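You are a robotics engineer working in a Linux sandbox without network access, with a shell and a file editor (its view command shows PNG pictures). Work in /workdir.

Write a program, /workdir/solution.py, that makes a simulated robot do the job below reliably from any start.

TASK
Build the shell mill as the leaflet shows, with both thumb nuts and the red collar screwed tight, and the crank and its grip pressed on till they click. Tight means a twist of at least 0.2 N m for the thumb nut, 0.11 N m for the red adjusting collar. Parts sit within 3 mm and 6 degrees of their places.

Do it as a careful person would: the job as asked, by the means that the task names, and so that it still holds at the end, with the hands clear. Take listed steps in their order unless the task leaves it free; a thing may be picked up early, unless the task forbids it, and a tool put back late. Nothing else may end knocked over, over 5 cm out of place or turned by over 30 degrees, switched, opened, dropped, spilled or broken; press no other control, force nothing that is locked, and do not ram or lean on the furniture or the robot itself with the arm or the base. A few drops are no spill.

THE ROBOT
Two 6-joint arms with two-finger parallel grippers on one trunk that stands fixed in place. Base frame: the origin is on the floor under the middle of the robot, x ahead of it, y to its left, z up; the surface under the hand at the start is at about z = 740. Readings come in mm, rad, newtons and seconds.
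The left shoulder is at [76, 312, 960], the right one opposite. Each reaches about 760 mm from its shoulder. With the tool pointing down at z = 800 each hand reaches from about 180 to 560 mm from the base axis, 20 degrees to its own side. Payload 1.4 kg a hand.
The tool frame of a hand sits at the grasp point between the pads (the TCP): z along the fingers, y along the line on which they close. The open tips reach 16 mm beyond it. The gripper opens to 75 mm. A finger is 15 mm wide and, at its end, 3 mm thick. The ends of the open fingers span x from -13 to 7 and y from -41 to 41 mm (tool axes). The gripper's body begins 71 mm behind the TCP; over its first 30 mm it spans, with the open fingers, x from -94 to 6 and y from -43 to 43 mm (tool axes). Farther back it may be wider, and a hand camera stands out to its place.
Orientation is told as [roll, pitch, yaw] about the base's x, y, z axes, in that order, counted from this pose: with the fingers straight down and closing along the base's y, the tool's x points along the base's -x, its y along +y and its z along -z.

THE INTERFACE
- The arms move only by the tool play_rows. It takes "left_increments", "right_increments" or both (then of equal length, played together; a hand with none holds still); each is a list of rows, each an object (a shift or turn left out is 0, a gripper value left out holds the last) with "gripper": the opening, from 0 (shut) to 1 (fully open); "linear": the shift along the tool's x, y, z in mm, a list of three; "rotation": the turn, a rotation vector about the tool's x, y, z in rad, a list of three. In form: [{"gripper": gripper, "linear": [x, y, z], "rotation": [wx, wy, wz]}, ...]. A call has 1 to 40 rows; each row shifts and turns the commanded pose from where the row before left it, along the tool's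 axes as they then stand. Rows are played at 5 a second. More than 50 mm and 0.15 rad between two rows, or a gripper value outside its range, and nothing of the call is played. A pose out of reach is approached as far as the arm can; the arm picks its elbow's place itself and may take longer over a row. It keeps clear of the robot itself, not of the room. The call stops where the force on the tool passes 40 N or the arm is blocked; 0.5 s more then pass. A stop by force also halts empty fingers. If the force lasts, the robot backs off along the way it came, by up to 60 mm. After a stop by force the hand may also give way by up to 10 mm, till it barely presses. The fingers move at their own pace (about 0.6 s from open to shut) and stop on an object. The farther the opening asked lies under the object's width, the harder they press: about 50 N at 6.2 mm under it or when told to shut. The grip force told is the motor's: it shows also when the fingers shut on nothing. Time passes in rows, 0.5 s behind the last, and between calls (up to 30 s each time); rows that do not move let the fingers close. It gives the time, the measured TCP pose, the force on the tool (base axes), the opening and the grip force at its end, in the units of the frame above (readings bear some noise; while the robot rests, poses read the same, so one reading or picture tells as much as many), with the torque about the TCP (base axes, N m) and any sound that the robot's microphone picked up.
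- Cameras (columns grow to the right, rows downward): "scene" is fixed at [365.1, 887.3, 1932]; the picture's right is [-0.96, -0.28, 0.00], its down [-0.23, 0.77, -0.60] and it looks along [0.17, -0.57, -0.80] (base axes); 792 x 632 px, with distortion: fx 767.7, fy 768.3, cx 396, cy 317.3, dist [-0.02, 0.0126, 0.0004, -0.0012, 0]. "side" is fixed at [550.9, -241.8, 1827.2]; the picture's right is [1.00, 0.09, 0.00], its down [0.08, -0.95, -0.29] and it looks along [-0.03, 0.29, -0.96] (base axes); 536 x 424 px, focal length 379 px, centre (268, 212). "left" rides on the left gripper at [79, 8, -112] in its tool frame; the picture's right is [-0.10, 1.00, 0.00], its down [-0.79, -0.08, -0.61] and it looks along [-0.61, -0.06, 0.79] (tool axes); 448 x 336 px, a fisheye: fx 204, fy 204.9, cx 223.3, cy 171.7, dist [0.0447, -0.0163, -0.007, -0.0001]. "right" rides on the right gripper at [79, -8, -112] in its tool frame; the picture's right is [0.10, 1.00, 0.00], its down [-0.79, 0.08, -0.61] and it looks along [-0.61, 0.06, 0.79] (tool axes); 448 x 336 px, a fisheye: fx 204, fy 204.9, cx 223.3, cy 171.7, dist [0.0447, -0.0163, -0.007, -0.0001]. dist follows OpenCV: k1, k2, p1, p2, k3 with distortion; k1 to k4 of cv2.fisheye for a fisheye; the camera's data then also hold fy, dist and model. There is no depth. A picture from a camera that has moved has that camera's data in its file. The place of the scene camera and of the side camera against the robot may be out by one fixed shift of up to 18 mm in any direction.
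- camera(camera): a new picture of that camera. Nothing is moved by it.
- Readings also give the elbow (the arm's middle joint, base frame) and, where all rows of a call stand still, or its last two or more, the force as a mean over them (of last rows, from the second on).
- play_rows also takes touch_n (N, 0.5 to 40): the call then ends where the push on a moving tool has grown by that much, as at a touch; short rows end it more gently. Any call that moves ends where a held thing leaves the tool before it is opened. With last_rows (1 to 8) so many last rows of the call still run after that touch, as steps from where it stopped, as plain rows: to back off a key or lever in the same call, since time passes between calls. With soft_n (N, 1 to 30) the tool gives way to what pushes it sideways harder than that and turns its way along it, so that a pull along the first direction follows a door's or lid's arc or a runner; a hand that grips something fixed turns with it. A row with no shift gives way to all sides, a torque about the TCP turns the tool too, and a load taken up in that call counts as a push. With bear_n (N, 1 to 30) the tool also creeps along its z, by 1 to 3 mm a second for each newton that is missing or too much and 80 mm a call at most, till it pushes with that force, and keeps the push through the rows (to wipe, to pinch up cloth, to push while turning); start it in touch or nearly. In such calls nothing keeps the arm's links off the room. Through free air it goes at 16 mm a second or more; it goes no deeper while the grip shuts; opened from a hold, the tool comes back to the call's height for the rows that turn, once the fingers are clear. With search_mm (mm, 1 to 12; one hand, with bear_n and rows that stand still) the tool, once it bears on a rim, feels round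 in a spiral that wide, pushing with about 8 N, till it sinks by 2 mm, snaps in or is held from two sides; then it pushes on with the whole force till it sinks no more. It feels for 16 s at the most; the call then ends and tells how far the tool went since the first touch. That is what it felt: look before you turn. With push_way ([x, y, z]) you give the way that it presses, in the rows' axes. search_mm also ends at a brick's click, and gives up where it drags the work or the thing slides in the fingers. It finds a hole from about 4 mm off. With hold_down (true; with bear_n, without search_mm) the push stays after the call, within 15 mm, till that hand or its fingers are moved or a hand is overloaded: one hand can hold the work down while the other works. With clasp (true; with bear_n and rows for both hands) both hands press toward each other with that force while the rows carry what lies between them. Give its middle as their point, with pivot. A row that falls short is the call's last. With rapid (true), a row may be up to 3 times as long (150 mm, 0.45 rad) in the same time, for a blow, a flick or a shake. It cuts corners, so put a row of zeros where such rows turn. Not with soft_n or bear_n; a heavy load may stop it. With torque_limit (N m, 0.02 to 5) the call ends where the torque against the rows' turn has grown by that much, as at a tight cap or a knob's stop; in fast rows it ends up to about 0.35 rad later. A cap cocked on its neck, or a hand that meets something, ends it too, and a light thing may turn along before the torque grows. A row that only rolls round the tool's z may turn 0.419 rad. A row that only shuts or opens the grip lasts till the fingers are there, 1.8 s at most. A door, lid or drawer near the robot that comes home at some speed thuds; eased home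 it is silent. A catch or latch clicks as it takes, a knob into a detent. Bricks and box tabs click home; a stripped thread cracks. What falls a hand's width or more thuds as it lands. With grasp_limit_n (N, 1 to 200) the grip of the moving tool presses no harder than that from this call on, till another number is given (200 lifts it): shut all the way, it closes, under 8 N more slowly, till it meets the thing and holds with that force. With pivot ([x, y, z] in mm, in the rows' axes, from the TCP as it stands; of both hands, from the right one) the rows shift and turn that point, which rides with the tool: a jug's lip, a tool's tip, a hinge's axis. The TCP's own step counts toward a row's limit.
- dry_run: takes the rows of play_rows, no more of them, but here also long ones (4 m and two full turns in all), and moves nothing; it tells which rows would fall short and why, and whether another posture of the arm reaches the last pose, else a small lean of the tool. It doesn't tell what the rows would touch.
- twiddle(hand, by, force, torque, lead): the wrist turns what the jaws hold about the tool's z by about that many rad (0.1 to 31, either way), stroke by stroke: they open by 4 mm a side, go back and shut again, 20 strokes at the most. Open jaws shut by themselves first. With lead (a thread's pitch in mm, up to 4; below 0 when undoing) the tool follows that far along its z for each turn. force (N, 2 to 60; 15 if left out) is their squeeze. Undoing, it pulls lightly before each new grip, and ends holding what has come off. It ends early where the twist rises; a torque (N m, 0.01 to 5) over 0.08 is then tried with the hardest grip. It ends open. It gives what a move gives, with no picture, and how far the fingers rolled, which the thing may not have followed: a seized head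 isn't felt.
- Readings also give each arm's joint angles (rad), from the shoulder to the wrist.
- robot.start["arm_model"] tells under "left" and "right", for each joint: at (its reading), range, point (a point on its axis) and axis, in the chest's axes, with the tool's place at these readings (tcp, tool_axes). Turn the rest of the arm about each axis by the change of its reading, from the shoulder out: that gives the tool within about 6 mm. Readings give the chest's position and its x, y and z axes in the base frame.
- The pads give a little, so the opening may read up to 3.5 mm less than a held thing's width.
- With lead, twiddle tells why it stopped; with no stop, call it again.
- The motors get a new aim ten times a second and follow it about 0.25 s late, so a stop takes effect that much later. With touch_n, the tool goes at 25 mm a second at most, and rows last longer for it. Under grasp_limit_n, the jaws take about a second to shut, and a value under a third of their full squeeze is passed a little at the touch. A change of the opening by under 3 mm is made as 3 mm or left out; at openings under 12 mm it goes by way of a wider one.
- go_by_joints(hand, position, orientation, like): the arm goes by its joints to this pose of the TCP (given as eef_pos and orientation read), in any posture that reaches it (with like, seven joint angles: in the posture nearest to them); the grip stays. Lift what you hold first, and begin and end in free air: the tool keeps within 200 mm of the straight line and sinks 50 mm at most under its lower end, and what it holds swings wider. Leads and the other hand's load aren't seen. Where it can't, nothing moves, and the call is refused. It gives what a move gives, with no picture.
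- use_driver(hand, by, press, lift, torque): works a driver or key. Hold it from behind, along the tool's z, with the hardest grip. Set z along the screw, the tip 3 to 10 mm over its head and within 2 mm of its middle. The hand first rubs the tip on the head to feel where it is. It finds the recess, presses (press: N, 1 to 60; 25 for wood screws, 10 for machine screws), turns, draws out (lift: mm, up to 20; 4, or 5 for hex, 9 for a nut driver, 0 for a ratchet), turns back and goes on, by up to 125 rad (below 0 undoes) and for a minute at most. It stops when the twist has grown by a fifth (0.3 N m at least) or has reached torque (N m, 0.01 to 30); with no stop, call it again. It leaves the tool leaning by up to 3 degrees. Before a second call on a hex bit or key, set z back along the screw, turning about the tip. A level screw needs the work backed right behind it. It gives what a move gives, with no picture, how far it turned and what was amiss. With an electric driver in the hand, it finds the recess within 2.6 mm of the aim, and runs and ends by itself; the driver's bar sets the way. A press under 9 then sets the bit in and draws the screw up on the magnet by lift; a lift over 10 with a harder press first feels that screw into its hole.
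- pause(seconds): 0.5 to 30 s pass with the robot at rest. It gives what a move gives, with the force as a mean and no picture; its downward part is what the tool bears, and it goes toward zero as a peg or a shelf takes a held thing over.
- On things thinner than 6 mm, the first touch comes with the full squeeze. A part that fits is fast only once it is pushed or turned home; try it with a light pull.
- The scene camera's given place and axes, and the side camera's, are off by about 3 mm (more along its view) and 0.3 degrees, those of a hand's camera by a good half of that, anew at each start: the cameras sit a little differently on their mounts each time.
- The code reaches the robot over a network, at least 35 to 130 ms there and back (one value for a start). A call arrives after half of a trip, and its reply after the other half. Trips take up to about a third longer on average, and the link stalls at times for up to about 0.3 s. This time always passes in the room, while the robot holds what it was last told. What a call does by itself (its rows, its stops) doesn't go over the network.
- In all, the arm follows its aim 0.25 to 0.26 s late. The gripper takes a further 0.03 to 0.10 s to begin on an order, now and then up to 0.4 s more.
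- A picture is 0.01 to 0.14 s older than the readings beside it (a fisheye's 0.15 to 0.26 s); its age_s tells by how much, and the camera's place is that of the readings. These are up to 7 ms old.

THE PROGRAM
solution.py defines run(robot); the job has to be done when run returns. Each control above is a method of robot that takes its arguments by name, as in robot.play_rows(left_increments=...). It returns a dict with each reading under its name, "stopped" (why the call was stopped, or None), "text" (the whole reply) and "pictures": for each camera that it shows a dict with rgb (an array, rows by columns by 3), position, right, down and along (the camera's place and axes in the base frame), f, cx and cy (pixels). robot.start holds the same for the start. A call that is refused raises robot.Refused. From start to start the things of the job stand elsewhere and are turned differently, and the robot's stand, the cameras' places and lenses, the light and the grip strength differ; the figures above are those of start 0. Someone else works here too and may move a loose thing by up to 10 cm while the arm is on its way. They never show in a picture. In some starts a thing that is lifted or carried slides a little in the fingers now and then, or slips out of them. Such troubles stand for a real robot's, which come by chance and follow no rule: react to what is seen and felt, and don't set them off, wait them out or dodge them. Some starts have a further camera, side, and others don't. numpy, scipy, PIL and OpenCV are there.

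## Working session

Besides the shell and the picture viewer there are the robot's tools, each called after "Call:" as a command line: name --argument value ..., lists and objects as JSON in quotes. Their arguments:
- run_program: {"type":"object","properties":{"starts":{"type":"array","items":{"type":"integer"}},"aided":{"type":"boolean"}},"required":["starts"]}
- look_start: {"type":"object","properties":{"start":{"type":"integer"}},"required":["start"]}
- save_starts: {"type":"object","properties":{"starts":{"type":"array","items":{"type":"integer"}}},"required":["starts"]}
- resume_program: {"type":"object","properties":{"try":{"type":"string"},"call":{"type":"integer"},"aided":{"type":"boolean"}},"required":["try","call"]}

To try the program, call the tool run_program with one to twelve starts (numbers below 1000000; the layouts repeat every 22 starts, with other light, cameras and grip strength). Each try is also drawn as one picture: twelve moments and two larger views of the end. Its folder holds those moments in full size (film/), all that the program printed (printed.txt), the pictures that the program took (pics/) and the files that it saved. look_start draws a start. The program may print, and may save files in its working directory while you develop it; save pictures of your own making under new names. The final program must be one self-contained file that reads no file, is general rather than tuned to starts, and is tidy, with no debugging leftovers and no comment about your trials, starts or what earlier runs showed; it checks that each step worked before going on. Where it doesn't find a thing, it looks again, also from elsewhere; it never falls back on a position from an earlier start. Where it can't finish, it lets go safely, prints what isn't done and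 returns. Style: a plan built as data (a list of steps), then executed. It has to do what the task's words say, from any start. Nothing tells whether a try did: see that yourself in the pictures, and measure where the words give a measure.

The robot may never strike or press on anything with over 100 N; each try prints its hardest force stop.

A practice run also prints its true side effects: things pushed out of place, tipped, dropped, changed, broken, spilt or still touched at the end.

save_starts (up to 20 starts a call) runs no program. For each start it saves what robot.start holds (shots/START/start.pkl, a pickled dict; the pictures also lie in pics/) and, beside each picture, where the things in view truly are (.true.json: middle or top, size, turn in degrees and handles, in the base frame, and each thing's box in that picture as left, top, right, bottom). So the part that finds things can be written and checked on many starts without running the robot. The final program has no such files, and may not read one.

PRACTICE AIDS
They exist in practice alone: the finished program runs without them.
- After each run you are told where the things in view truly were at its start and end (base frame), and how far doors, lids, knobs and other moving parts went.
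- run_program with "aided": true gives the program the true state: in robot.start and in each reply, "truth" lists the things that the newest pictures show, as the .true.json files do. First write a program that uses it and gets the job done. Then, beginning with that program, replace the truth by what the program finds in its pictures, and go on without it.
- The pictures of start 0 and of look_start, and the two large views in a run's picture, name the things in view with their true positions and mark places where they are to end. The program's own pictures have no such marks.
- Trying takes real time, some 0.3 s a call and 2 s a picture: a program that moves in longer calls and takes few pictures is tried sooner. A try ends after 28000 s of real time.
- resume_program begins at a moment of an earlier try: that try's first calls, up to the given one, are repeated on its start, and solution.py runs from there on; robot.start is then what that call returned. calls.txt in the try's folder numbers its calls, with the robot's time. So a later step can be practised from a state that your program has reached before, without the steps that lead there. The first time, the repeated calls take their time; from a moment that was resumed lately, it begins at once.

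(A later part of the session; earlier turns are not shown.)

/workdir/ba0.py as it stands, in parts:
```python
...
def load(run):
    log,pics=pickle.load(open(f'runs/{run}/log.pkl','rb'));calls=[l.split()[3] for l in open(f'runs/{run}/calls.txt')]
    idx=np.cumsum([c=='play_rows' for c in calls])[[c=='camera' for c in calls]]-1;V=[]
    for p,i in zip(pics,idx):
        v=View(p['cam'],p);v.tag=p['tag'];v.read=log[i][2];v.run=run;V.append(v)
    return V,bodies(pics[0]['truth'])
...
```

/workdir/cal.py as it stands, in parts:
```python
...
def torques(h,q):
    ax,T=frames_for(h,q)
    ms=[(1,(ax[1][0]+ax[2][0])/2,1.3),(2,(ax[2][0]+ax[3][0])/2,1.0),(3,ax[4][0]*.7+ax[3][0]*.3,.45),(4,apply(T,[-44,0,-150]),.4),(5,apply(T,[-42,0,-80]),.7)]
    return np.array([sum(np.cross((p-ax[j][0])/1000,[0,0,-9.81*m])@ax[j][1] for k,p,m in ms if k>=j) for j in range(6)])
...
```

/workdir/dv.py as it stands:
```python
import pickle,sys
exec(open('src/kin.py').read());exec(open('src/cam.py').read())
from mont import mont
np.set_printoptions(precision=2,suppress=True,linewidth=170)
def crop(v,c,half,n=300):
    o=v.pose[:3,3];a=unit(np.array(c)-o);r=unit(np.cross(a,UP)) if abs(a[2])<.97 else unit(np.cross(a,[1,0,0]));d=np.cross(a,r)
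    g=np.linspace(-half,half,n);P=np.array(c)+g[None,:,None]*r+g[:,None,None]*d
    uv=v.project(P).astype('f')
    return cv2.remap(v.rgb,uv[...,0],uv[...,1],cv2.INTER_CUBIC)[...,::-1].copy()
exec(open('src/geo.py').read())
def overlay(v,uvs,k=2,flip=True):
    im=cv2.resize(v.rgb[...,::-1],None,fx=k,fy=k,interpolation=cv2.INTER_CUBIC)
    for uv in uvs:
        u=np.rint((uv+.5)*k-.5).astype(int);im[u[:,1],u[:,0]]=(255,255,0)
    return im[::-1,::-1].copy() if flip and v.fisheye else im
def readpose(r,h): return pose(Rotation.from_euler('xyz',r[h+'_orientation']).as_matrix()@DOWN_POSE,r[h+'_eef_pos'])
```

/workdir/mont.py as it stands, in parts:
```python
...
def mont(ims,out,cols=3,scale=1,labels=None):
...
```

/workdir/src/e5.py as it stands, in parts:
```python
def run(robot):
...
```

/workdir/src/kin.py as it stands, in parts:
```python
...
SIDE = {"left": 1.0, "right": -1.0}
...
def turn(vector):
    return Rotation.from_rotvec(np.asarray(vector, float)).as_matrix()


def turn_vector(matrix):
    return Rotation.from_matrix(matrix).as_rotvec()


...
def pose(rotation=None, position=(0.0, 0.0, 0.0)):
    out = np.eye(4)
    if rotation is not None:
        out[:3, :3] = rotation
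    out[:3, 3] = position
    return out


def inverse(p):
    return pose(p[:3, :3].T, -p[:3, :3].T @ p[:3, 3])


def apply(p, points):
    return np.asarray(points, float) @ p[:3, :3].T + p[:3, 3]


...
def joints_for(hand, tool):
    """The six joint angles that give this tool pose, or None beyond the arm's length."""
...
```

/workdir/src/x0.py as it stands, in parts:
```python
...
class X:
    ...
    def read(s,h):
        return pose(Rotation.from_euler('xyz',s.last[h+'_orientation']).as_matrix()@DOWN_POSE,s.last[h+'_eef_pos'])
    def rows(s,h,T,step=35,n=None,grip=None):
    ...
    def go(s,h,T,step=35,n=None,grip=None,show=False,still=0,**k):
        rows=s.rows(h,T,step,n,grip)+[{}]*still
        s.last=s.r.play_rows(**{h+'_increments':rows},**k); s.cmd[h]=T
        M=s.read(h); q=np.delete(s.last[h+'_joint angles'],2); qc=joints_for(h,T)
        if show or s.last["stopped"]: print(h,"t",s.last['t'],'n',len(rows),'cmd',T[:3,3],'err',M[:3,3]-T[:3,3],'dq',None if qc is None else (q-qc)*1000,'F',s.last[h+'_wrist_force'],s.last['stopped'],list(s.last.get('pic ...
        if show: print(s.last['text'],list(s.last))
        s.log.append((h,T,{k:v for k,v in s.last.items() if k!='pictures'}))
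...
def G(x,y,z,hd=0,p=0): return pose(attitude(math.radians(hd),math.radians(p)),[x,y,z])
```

Call:
run_program --starts '[0]' --aided true

```text
start 0: the program ran to its end; ended at 212 s after 187 calls; force stops 0; side effects: none; picture: runs/010_start0/film.png
truly, at the start (base frame, mm): meal drawer middle [550.0, -130.0, 771.0], turned -90.0 degrees; brass foot bush middle [332.0, -1.0, 759.0], turned -8.0 degrees; mill spindle middle [580.0, 195.0, 822.0], turned -90.0 degrees; orange sweeper middle [342.0, -148.0, 755.0], turned 129.0 degrees; cone burr middle [452.0, 273.0, 761.0], turned 81.0 degrees; feed worm middle [347.0, -246.0, 761.0], turned 78.0 degrees; burr housing middle [590.0, 310.0, 765.0], turned -90.0 degrees; ring burr middle [415.0, -260.0, 762.0], turned -90.0 degrees; green hopper middle [549.0, -320.0, 769.0], turned -5.0 degrees; finger guard middle [465.0, 354.0, 756.0], turned 121.0 degrees; mill bridge middle [619.0, 468.0, 759.0], turned -82.0 degrees; white top bush middle [543.0, 197.0, 760.0], turned 46.0 degrees; burr brush middle [540.0, 420.0, 794.0], turned -90.0 degrees; thumb nut middle [386.0, 66.0, 756.0], turned 133.0 degrees; thumb nut middle [351.0, 212.0, 756.0], turned 139.0 degrees; red adjusting collar middle [363.0, 410.0, 760.0], turned -59.0 degrees
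truly, at the end (base frame, mm): meal drawer middle [550.0, -130.0, 771.0], turned -90.0 degrees; brass foot bush middle [332.0, -1.0, 759.0], turned -8.0 degrees; mill spindle middle [580.0, 195.0, 822.0], turned -90.0 degrees; orange sweeper middle [342.0, -148.0, 755.0], turned 129.0 degrees; cone burr middle [452.0, 273.0, 761.0], turned 81.0 degrees; feed worm middle [347.0, -246.0, 761.0], turned 78.0 degrees; burr housing middle [590.0, 310.0, 765.0], turned -90.0 degrees; ring burr middle [415.0, -260.0, 762.0], turned -90.0 degrees; green hopper middle [549.0, -320.0, 769.0], turned -5.0 degrees; finger guard middle [465.0, 354.0, 756.0], turned 121.0 degrees; mill bridge middle [619.0, 468.0, 759.0], turned -82.0 degrees; white top bush middle [543.0, 197.0, 760.0], turned 46.0 degrees; burr brush middle [540.0, 420.0, 794.0], turned -90.0 degrees; thumb nut middle [386.0, 66.0, 756.0], turned 133.0 degrees; thumb nut middle [351.0, 212.0, 756.0], turned 139.0 degrees; red adjusting collar middle [363.0, 410.0, 760.0], turned -59.0 degrees
1 0.4 [-1.2 -1.6 -1.1 -1.5 -1.8 -0.7 -1.  -1.  -1.1 -1.4 -1.8 -1.  -1.4 -1.8 -1.  -1.4 -1.7 -1.3 -1.7 -1.3] 
      [-1.4 -0.7 -1.1 -0.8 -1.1 -0.9 -1.3 -1.6 -1.2 -1.1 -1.5 -1.9 -1.8 -1.6 -1.5 -1.9 -2.2 -2.5 -1.2 -1.6]
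1 0.9 [ 1.1  0.3  0.7  0.5  0.3 -0.3  0.  -0.2 -0.3 -0.1  0.1  0.  -0.  -0.1  0.2 -0.7 -0.6 -0.  -0.4  0. ] 
      [-0.4 -0.1 -0.  -0.1  0.2 -0.6 -0.5 -0.4 -0.4 -0.4 -0.1 -1.  -0.5 -0.2  0.1 -0.8 -0.5 -1.4 -0.9 -1. ]
1 1.5 [-0.8 -0.9 -1.1 -1.5 -1.6 -1.3 -2.  -1.3 -1.4 -1.5 -2.  -2.  -1.7 -1.4 -2.  -1.7 -1.2 -1.8 -2.5 -1.9] 
      [-1.8 -2.1 -1.7 -1.9 -1.4 -2.5 -0.8 -1.6 -1.6 -1.1 -1.8 -1.4 -2.5 -1.6 -1.7 -2.1 -1.8 -1.7 -2.7 -2.7]
1 3 [ 1.1  0.7  0.2  0.7  0.2 -0.4 -0.5  0.   0.   0.6  0.3  0.  -0.2  0.3 -0.1  0.3 -0.3 -0.1  1.1  0.3] 
      [-0.2  0.5 -0.1  0.1  0.6  0.  -0.8  0.1 -0.2 -0.1 -0.5  0.2 -0.5 -0.5  0.   0.4 -0.6 -0.4  0.2 -0.6]
8 0.4 [-1.9 -2.  -1.3 -2.9 -1.5 -2.5 -1.8 -2.2 -2.  -1.9 -2.8 -2.6 -2.9 -2.2 -2.8 -2.8] 
      [-2.2 -2.7 -2.5 -2.3 -2.3 -2.5 -2.  -2.6 -3.  -1.8 -1.8 -2.4 -2.5 -1.8 -2.3 -1.6]
3 1 [ 0.6  0.8  0.1  0.5  0.7  1.   0.2  0.9  0.1  0.1  0.4  0.6  0.5  0.6  0.2 -0.1] 
      [-0.3  0.8  0.2  0.3  0.9  0.7 -0.3 -0.1  0.3  0.   0.   0.4  0.5 -0.3 -0.4 -0.1]
1 8 [-3.1 -2.2 -1.9 -2.3 -1.9 -1.7 -2.  -2.  -1.6 -1.7 -2.  -1.9] 
      [-2.3 -2.5 -2.  -2.1 -2.  -1.2 -1.7 -1.9 -1.7 -1.7 -1.5 -1.8]
[[-0.9 -0.8 -2.1 -2.9 -2.9 -1.7 -1.6 -2.7 -2.1 -1.8 -2.3 -2.1 -2.  -2.1 -2.1 -2.5 -2.  -1.3 -1.6 -2.2 -2.8 -2.  -1.4 -2.2 -1.6 -1.4 -1.9 -2.5 -2.6 -2.2 -2.3 -3.1 -1.7 -1.6 -2.7 -2.5 -2.5 -2.  -2.3
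  -1.7]
 [-3.  -2.9 -2.1 -2.  -2.5 -1.7 -1.8 -2.8 -2.2 -2.9 -2.4 -3.2 -2.2 -1.7 -2.1 -2.4 -2.6 -2.7 -2.3 -2.3 -2.3 -1.8 -2.9 -1.7 -2.  -2.2 -1.9 -2.2 -2.  -2.4 -1.7 -1.9 -1.7 -2.9 -1.9 -2.  -2.  -1.4 -2.3
  -2.9]]
```

```bash
cd /workdir && head -c 900 runs/010_start0/printed.txt
```

```text
1 0.4 [-1.2 -1.6 -1.1 -1.5 -1.8 -0.7 -1.  -1.  -1.1 -1.4 -1.8 -1.  -1.4 -1.8 -1.  -1.4 -1.7 -1.3 -1.7 -1.3] 
      [-1.4 -0.7 -1.1 -0.8 -1.1 -0.9 -1.3 -1.6 -1.2 -1.1 -1.5 -1.9 -1.8 -1.6 -1.5 -1.9 -2.2 -2.5 -1.2 -1.6]
1 0.9 [ 1.1  0.3  0.7  0.5  0.3 -0.3  0.  -0.2 -0.3 -0.1  0.1  0.  -0.  -0.1  0.2 -0.7 -0.6 -0.  -0.4  0. ] 
      [-0.4 -0.1 -0.  -0.1  0.2 -0.6 -0.5 -0.4 -0.4 -0.4 -0.1 -1.  -0.5 -0.2  0.1 -0.8 -0.5 -1.4 -0.9 -1. ]
1 1.5 [-0.8 -0.9 -1.1 -1.5 -1.6 -1.3 -2.  -1.3 -1.4 -1.5 -2.  -2.  -1.7 -1.4 -2.  -1.7 -1.2 -1.8 -2.5 -1.9] 
      [-1.8 -2.1 -1.7 -1.9 -1.4 -2.5 -0.8 -1.6 -1.6 -1.1 -1.8 -1.4 -2.5 -1.6 -1.7 -2.1 -1.8 -1.7 -2.7 -2.7]
1 3 [ 1.1  0.7  0.2  0.7  0.2 -0.4 -0.5  0.   0.   0.6  0.3  0.  -0.2  0.3 -0.1  0.3 -0.3 -0.1  1.1  0.3] 
      [-0.2  0.5 -0.1  0.1  0.6  0.  -0.8  0.1 -0.2 -0.1 -0.5  0.2 -0.5 -0.5  0.   0.4 -0.6 -0.4  0.2 -0.6]
8 0.4 [-1.9 -2.  -1.3 -2.9 -1.5 -2
```

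```bash
cd /workdir && cat fr.py; cat > fr2.py <<'EOF'
from dv import *
exec(open('cal.py').read().split("if __name__")[0].split("least_squares\n")[1])
for run in('005_start0','006_start5','006_start8','006_start13'):
    log,pics=pickle.load(open(f'runs/{run}/log.pkl','rb'))
    for h in SIDE:
        L=[l for l in log if l[0]==h];S=np.zeros(6);rows=[]
        for a,b in zip(L,L[1:]):
            A,B=a[1],b[1];w=turn_vector(A[:3,:3].T@B[:3,:3]);qs=[joints_for(h,pose(A[:3,:3]@turn(w*t),A[:3,3]*(1-t)+B[:3,3]*t)) for t in np.linspace(0,1,20)]
            if any(q is None for q in qs): continue
            for d in np.diff(qs,axis=0): S=np.clip(S+d/np.array([5,16,12,12,10,9])*1000,-1,1)
            rows.append((S,torques(h,qs[-1]),(joints_for(h,readpose(b[2],h))-qs[-1])*1000))
        S,T,E=map(np.array,zip(*rows));o=''
        for j in range(6):
            k=abs(S[:,j])>.99;A=np.c_[S[k,j],np.ones(k.sum())]
            if j in(1,2,3): A=np.c_[A,S[k,j]*(abs(T[k,j])-abs(T[k,j]).mean()),T[k,j]-T[k,j].mean()]
            x=np.linalg.lstsq(A,E[k,j],rcond=None)[0];o+=' | '+' '.join(f'{v:.1f}' for v in x)+f' s{(E[k,j]-A@x).std():.1f}'
        print(run[4:],h[0],o)
print(T.mean(0),T.std(0))
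EOF
python3 fr2.py
```

```text
from dv import *
import glob
from cal import torques
for run in sorted(glob.glob('runs/00[56]_*')):
  log,_=pickle.load(open(run+'/log.pkl','rb'))
  for hand in SIDE:
    X=[];Y=[];S=[];G=[];prev=None
    for h,T,r in log:
        if h!=hand: continue
        q=np.delete(r[h+'_joint angles'],2);qc=joints_for(h,T)
        if qc is None or abs(q-qc).max()>.08: continue
        ax,M=frames_for(h,q);F=np.array(r[h+'_wrist_force']);N=np.array(r[h+'_wrist_torque'])
        if prev is not None:
            Y.append([(np.cross((M[:3,3]-p)/1000,F)+N)@a for p,a in ax]);X.append(q-qc);S.append(q-prev);G.append(torques(h,q))
        prev=q
    X,Y,S,G=map(np.array,(X,Y,S,G))
    print(run[5:],hand[0],'kp',np.array([np.polyfit(X[:,j],Y[:,j],1)[0] for j in range(6)]).round(0),'cor',np.array([np.corrcoef(X[:,j],Y[:,j])[0,1] for j in range(6)]).round(1),'fw',np.array([np.median(X[S[:,j]>.02,j]) for j in range(6)]).__mul__(1000).round(),'bk',np.array([np.median(X[S[:,j]<-.02,j]) for j in range(6)]).__mul__(1000).round())
for h in SIDE:
    L=[]
    for s in range(40):
        st=pickle.load(open(f'shots/{s}/start.pkl','rb'));L.append(inverse(tool_for(h,np.delete(st['arm_model'][h]['at'],2)))@View(h,st['pictures'][h]).told)
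    L=np.array(L);print(L[:,:3,3].mean(0),L[:,:3,3].std(0),(L[:,:3,:3].mean(0).T*1000).ravel(),L[:,:3,:3].std(0).max())
start0 l  | -2.4 2.6 s2.3 | -13.3 3.0 0.0 2.8 s9.8 | -3.9 -3.5 -4.4 5.0 s11.6 | -11.2 4.5 -5.9 -0.9 s8.7 | -7.2 3.1 s2.0 | -5.8 -0.1 s3.0
start0 r  | -3.1 -1.6 s3.2 | -14.6 3.7 -1.3 0.6 s4.9 | -11.6 1.9 -2.8 0.9 s8.0 | -10.3 -4.0 -0.5 0.6 s7.7 | -7.7 -0.4 s2.9 | -6.0 2.4 s4.3
start5 l  | -2.1 0.6 s2.5 | -14.3 2.3 -1.9 0.9 s3.2 | -10.3 1.0 -1.6 -2.4 s6.1 | -9.7 -2.1 0.1 -2.0 s5.1 | -5.8 3.4 s3.5 | -5.0 1.8 s3.9
start5 r  | -1.7 0.4 s2.7 | -8.9 0.5 -1.6 0.5 s4.0 | -9.0 1.7 -10.3 7.3 s7.3 | -9.3 -0.5 -1.9 -7.3 s4.6 | -9.4 1.7 s5.6 | -5.6 2.2 s4.4
start8 l  | -3.0 2.8 s3.1 | -11.4 1.5 -3.0 1.4 s4.0 | -12.0 2.7 6.5 -0.3 s4.7 | -7.3 -1.9 -2.9 9.0 s5.9 | -6.6 1.9 s3.4 | -4.3 2.1 s3.6
start8 r  | -2.3 0.8 s2.8 | -12.4 3.4 -1.0 -0.5 s4.1 | -9.7 -2.1 -8.3 5.7 s6.8 | -9.5 -0.4 -6.4 -7.4 s6.7 | -10.0 0.6 s3.2 | -6.3 2.3 s4.1
start13 l  | -2.7 2.4 s3.1 | -11.4 1.5 -1.4 0.5 s4.2 | -10.3 3.4 -5.4 5.9 s6.9 | -7.2 -1.9 -8.3 -1.4 s6.0 | -8.9 2.7 s4.6 | -6.8 0.8 s3.5
start13 r  | -2.4 -0.0 s3.4 | -9.8 0.6 -1.5 -0.4 s5.4 | -13.1 2.7 -0.7 3.2 s8.4 | -7.5 -1.9 -2.7 5.9 s5.9 | -5.2 0.1 s3.3 | -6.1 2.1 s3.7
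[ 0.    7.35  5.49  0.82 -0.18 -0.  ] [0.   1.96 0.4  0.3  0.17 0.  ]
```

```bash
cd /workdir && cat > src/e5.py <<'EOF'
import re
def run(robot):
    x=X(robot);h='right';x.go(h,G(420,-200,960,0,30),30)
    def probe(A,B,n=30):
        c=x.cmd[h];rows=x.rows(h,A,n=3);x.cmd[h]=A;rows+=x.rows(h,B,n=n);x.cmd[h]=c
        t=robot.dry_run(right_increments=rows)['text'];m=re.search(r'\(row (\d+): ([^;]*)',t)
        if not m: return 'free'
        T=A.copy();T[:3,3]+=(B-A)[:3,3]*(int(m[1])-3)/n
        return f"{T[:3,3].round()} cam {apply(T,[79,-8,-112]).round()} {m[2][-12:]}"
    for z in(700,720,740,760,780,800,820): print('in',probe(G(380,-50,z,0,20),G(260,-50,z,0,20)))
    for X_ in(240,270): print('down',probe(G(X_,-50,850,0,20),G(X_,-50,760,0,20)))
    for y in(-300,-450,-520,-580): print('y',probe(G(380,y,750,0,20),G(260,y,750,0,20)))
    print('tip',probe(G(260,-50,840,0,-30),G(140,-50,840,0,-30)))
    x.go('left',G(450,50,980,-45,45),30)
    print('arm',probe(G(450,-120,980,45,45),G(450,60,980,45,45)))
    print('arm',probe(G(450,-200,980,0,45),G(450,40,980,0,45)))
    x.go('left',G(250,480,1000,0,0),30)
    for k,v,n in(('linear',.04,3),('linear',.14,2),('linear',.26,1),('rotation',.0004,2),('rotation',.0014,2),('rotation',.00004,1)):
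        robot.play_rows(right_increments=[{'linear':[0,5,0],'rotation':[0,0,.03]}]);x.last=robot.play_rows(right_increments=[{}]);A=x.read(h)
        for i in range(n): x.last=robot.play_rows(right_increments=[{k:[0,v,0] if k=='linear' else [0,0,v]}]*40)
        D=inverse(A)@x.read(h);print(k,v,v*n*40,D[:3,3],turn_vector(D[:3,:3])*1000)
EOF
cat src/kin.py src/x0.py src/e5.py > solution.py; grep -n "hand" src/e2.py | head; rm -f v/a.jpg; python3 -c "
from dv import *
log,pics=pickle.load(open('runs/005_start0/log.pkl','rb'))
mont([p['rgb'][::-1,::-1,::-1] for p in pics if p['tag']=='hand' and p['cam'] in SIDE],'v/a.jpg',3,1.4)"
```

```text
39:        x.go('right',G(380,40,980,hd,10),grip=g,still=3); x.pic('left','hand');x.pic('scene','hand');x.pic('right','own')
```

Call:
run_program --starts '[0]' --aided true

```text
start 0: the program ran to its end; ended at 114 s after 42 calls; force stops 0; side effects: none; picture: runs/011_start0/film.png
truly, at the start (base frame, mm): meal drawer middle [550.0, -130.0, 771.0], turned -90.0 degrees; brass foot bush middle [332.0, -1.0, 759.0], turned -8.0 degrees; mill spindle middle [580.0, 195.0, 822.0], turned -90.0 degrees; orange sweeper middle [342.0, -148.0, 755.0], turned 129.0 degrees; cone burr middle [452.0, 273.0, 761.0], turned 81.0 degrees; feed worm middle [347.0, -246.0, 761.0], turned 78.0 degrees; burr housing middle [590.0, 310.0, 765.0], turned -90.0 degrees; ring burr middle [415.0, -260.0, 762.0], turned -90.0 degrees; green hopper middle [549.0, -320.0, 769.0], turned -5.0 degrees; finger guard middle [465.0, 354.0, 756.0], turned 121.0 degrees; mill bridge middle [619.0, 468.0, 759.0], turned -82.0 degrees; white top bush middle [543.0, 197.0, 760.0], turned 46.0 degrees; burr brush middle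 [540.0, 420.0, 794.0], turned -90.0 degrees; thumb nut middle [386.0, 66.0, 756.0], turned 133.0 degrees; thumb nut middle [351.0, 212.0, 756.0], turned 139.0 degrees; red adjusting collar middle [363.0, 410.0, 760.0], turned -59.0 degrees
truly, at the end (base frame, mm): meal drawer middle [550.0, -130.0, 771.0], turned -90.0 degrees; brass foot bush middle [332.0, -1.0, 759.0], turned -8.0 degrees; mill spindle middle [580.0, 195.0, 822.0], turned -90.0 degrees; orange sweeper middle [342.0, -148.0, 755.0], turned 129.0 degrees; cone burr middle [452.0, 273.0, 761.0], turned 81.0 degrees; feed worm middle [347.0, -246.0, 761.0], turned 78.0 degrees; burr housing middle [590.0, 310.0, 765.0], turned -90.0 degrees; ring burr middle [415.0, -260.0, 762.0], turned -90.0 degrees; green hopper middle [549.0, -320.0, 769.0], turned -5.0 degrees; finger guard middle [465.0, 354.0, 756.0], turned 121.0 degrees; mill bridge middle [619.0, 468.0, 759.0], turned -82.0 degrees; white top bush middle [543.0, 197.0, 760.0], turned 46.0 degrees; burr brush middle [540.0, 420.0, 794.0], turned -90.0 degrees; thumb nut middle [386.0, 66.0, 756.0], turned 133.0 degrees; thumb nut middle [351.0, 212.0, 756.0], turned 139.0 degrees; red adjusting collar middle [363.0, 410.0, 760.0], turned -59.0 degrees
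in [292. -50. 700.] cam [179. -58. 778.] robot's body
in [296. -50. 720.] cam [183. -58. 798.] robot's body
in [296. -50. 740.] cam [183. -58. 818.] robot's body
in [296. -50. 760.] cam [183. -58. 838.] robot's body
in [292. -50. 780.] cam [179. -58. 858.] robot's body
in free
in free
down [240. -50. 784.] cam [127. -58. 862.] robot's body
down [270. -50. 784.] cam [157. -58. 862.] robot's body
y [ 300. -300.  750.] cam [ 187. -308.  828.] robot's body
y free
y free
y free
tip [172. -50. 840.] cam [160. -58. 976.] robot's body
arm [450.  54. 980.] cam [ 360.  -47. 1003.] he other arm
arm [450.  -8. 980.] cam [ 315.  -16. 1003.] he other arm
linear 0.04 4.8 [-0.1  0.4 -0.4] [-0.98 -0.98 -1.75]
linear 0.14 11.200000000000001 [-0.92  8.96 -2.09] [-8.54 -6.22  5.87]
linear 0.26 10.4 [ 0.27 12.11  0.78] [-1.    2.99  0.18]
rotation 0.0004 0.032 [-0.33  2.15  0.01] [ 0.35 -1.17 25.2 ]
rotation 0.0014 0.112 [-1.5   3.31  0.07] [  3.16  -1.34 109.34]
rotation 4e-05 0.0016 [-0.22  0.39 -0.16] [-2.  0. -0.]
```

View /workdir/v/a.jpg

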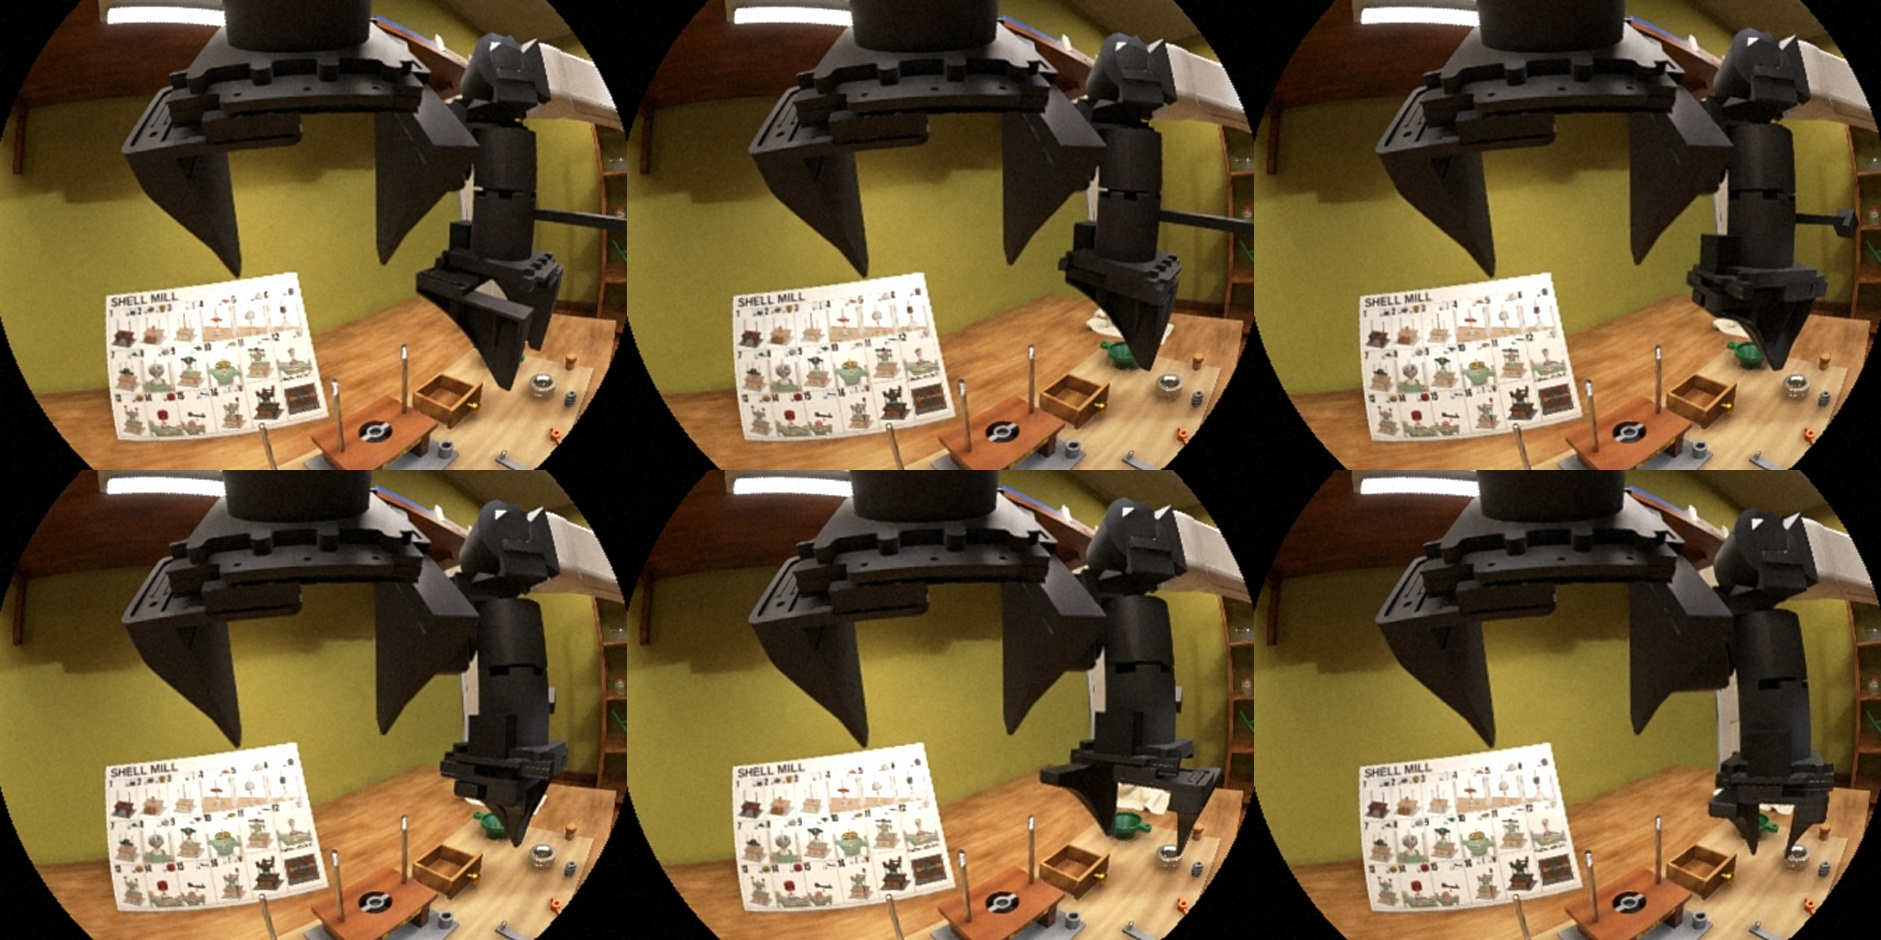

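```bash
cd /workdir
cat > tr.py <<'EOF'
import json,numpy as np
NAMES={'meal drawer':'drawer','brass foot bush':'foot','mill spindle':'spindle','orange sweeper':'sweeper','cone burr':'cone','feed worm':'worm','burr housing':'housing','ring burr':'ring','green hopper':'hopper','finger guard':'guard','mill bridge':'bridge','white top bush':'top','burr brush':'brush','thumb nut':'nut','red adjusting collar':'collar'}
def truth(s):
    T=[]
    for c in('scene','side','left','right'):
        try: J=json.load(open(f'shots/{s}/pics/000_{c}.true.json'))['things']
        except FileNotFoundError: continue
        T+=[t for t in J if not any(t['centre']==u['centre'] for u in T)]
    return T
if __name__=='__main__':
  P=[]
  for s in range(40):
    T=truth(s);sp=[t for t in T if t['name']=='mill spindle']
    if not sp: print(s,'?');continue
    m=np.array(sp[0]['centre'])-[25,145,73];P+=[np.array(t['centre'])-m for t in T]
    if s<24: print(s,m[:2].astype(int),len(T),' '.join(f"{NAMES[t['name']]}({t['centre'][0]-m[0]:.0f},{t['centre'][1]-m[1]:.0f})t{t['tilt']}" for t in T if t['tilt']>3 or (abs(t['centre'][1]-m[1])<75 and t['centre'][0]-m[0]>-185)),'dy',[t['yaw']+90 for t in T if 'drawer' in t['name']])
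  print(np.min(P,0),np.max(P,0))
EOF
python3 tr.py
```

```text
0 [555  50] 16 nut(-169,16)t0 dy [0.0]
1 [505 100] 16 worm(118,-252)t90 top(123,-24)t0 nut(-245,-38)t18 dy [0.0]
2 [555 -50] 16 foot(-118,-42)t0 hopper(101,-365)t14 top(-142,52)t0 nut(122,-11)t0 dy [91.0]
3 [555   0] 16 foot(126,-45)t0 nut(-161,-66)t0 nut(-244,4)t19 dy [234.0]
4 [555  50] 16 foot(-114,-63)t0 cone(-154,450)t23 hopper(101,-368)t14 dy [19.0]
5 [555 -50] 16 foot(-142,-36)t0 dy [0.0]
6 [555 -50] 16 nut(-140,-50)t0 dy [270.0]
7 [ 555 -100] 16 foot(-137,-48)t0 worm(-265,-126)t90 housing(-139,459)t11 dy [0.0]
8 [505  50] 16 top(98,-51)t0 nut(95,158)t18 dy [196.0]
9 [505 -50] 16 cone(-242,205)t27 nut(-135,-52)t0 collar(-123,451)t20 dy [0.0]
10 [505  50] 16 foot(-129,-62)t0 cone(17,456)t17 nut(127,-5)t0 nut(-243,-31)t45 dy [0.0]
11 [ 505 -100] 16 cone(-243,199)t26 nut(-243,-34)t46 dy [-21.0]
12 [555   0] 16 sweeper(102,-174)t90 nut(-180,37)t0 dy [0.0]
13 [555   0] 16 hopper(-1,-451)t17 top(-117,33)t0 nut(-125,-30)t0 nut(-244,74)t19 dy [95.0]
14 [505 -50] 16 nut(141,-55)t0 dy [-22.0]
15 [555 -50] 16 foot(-160,-49)t0 sweeper(97,-251)t16 hopper(25,-449)t19 dy [0.0]
16 [505 -50] 16 nut(-137,73)t0 nut(-249,60)t90 dy [86.0]
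17 [ 555 -100] 16 bridge(-47,449)t10 nut(-244,190)t39 dy [0.0]
18 [555   0] 16 foot(-254,152)t77 top(113,3)t0 nut(-145,-17)t0 dy [184.0]
19 [555   0] 16 cone(-247,233)t21 top(-151,45)t0 dy [0.0]
20 [505  50] 16 guard(36,452)t14 nut(-138,-2)t0 nut(-244,-25)t19 dy [87.0]
21 [555  50] 16 foot(100,-3)t0 ring(-240,-312)t22 bridge(-89,452)t10 top(-132,-59)t0 collar(-241,247)t28 dy [214.0]
22 [555  50] 16 nut(-169,16)t0 dy [0.0]
23 [505 100] 16 worm(118,-252)t90 top(123,-24)t0 nut(-245,-38)t18 dy [0.0]
[-265. -451.   -3.] [141. 459.  73.]
```

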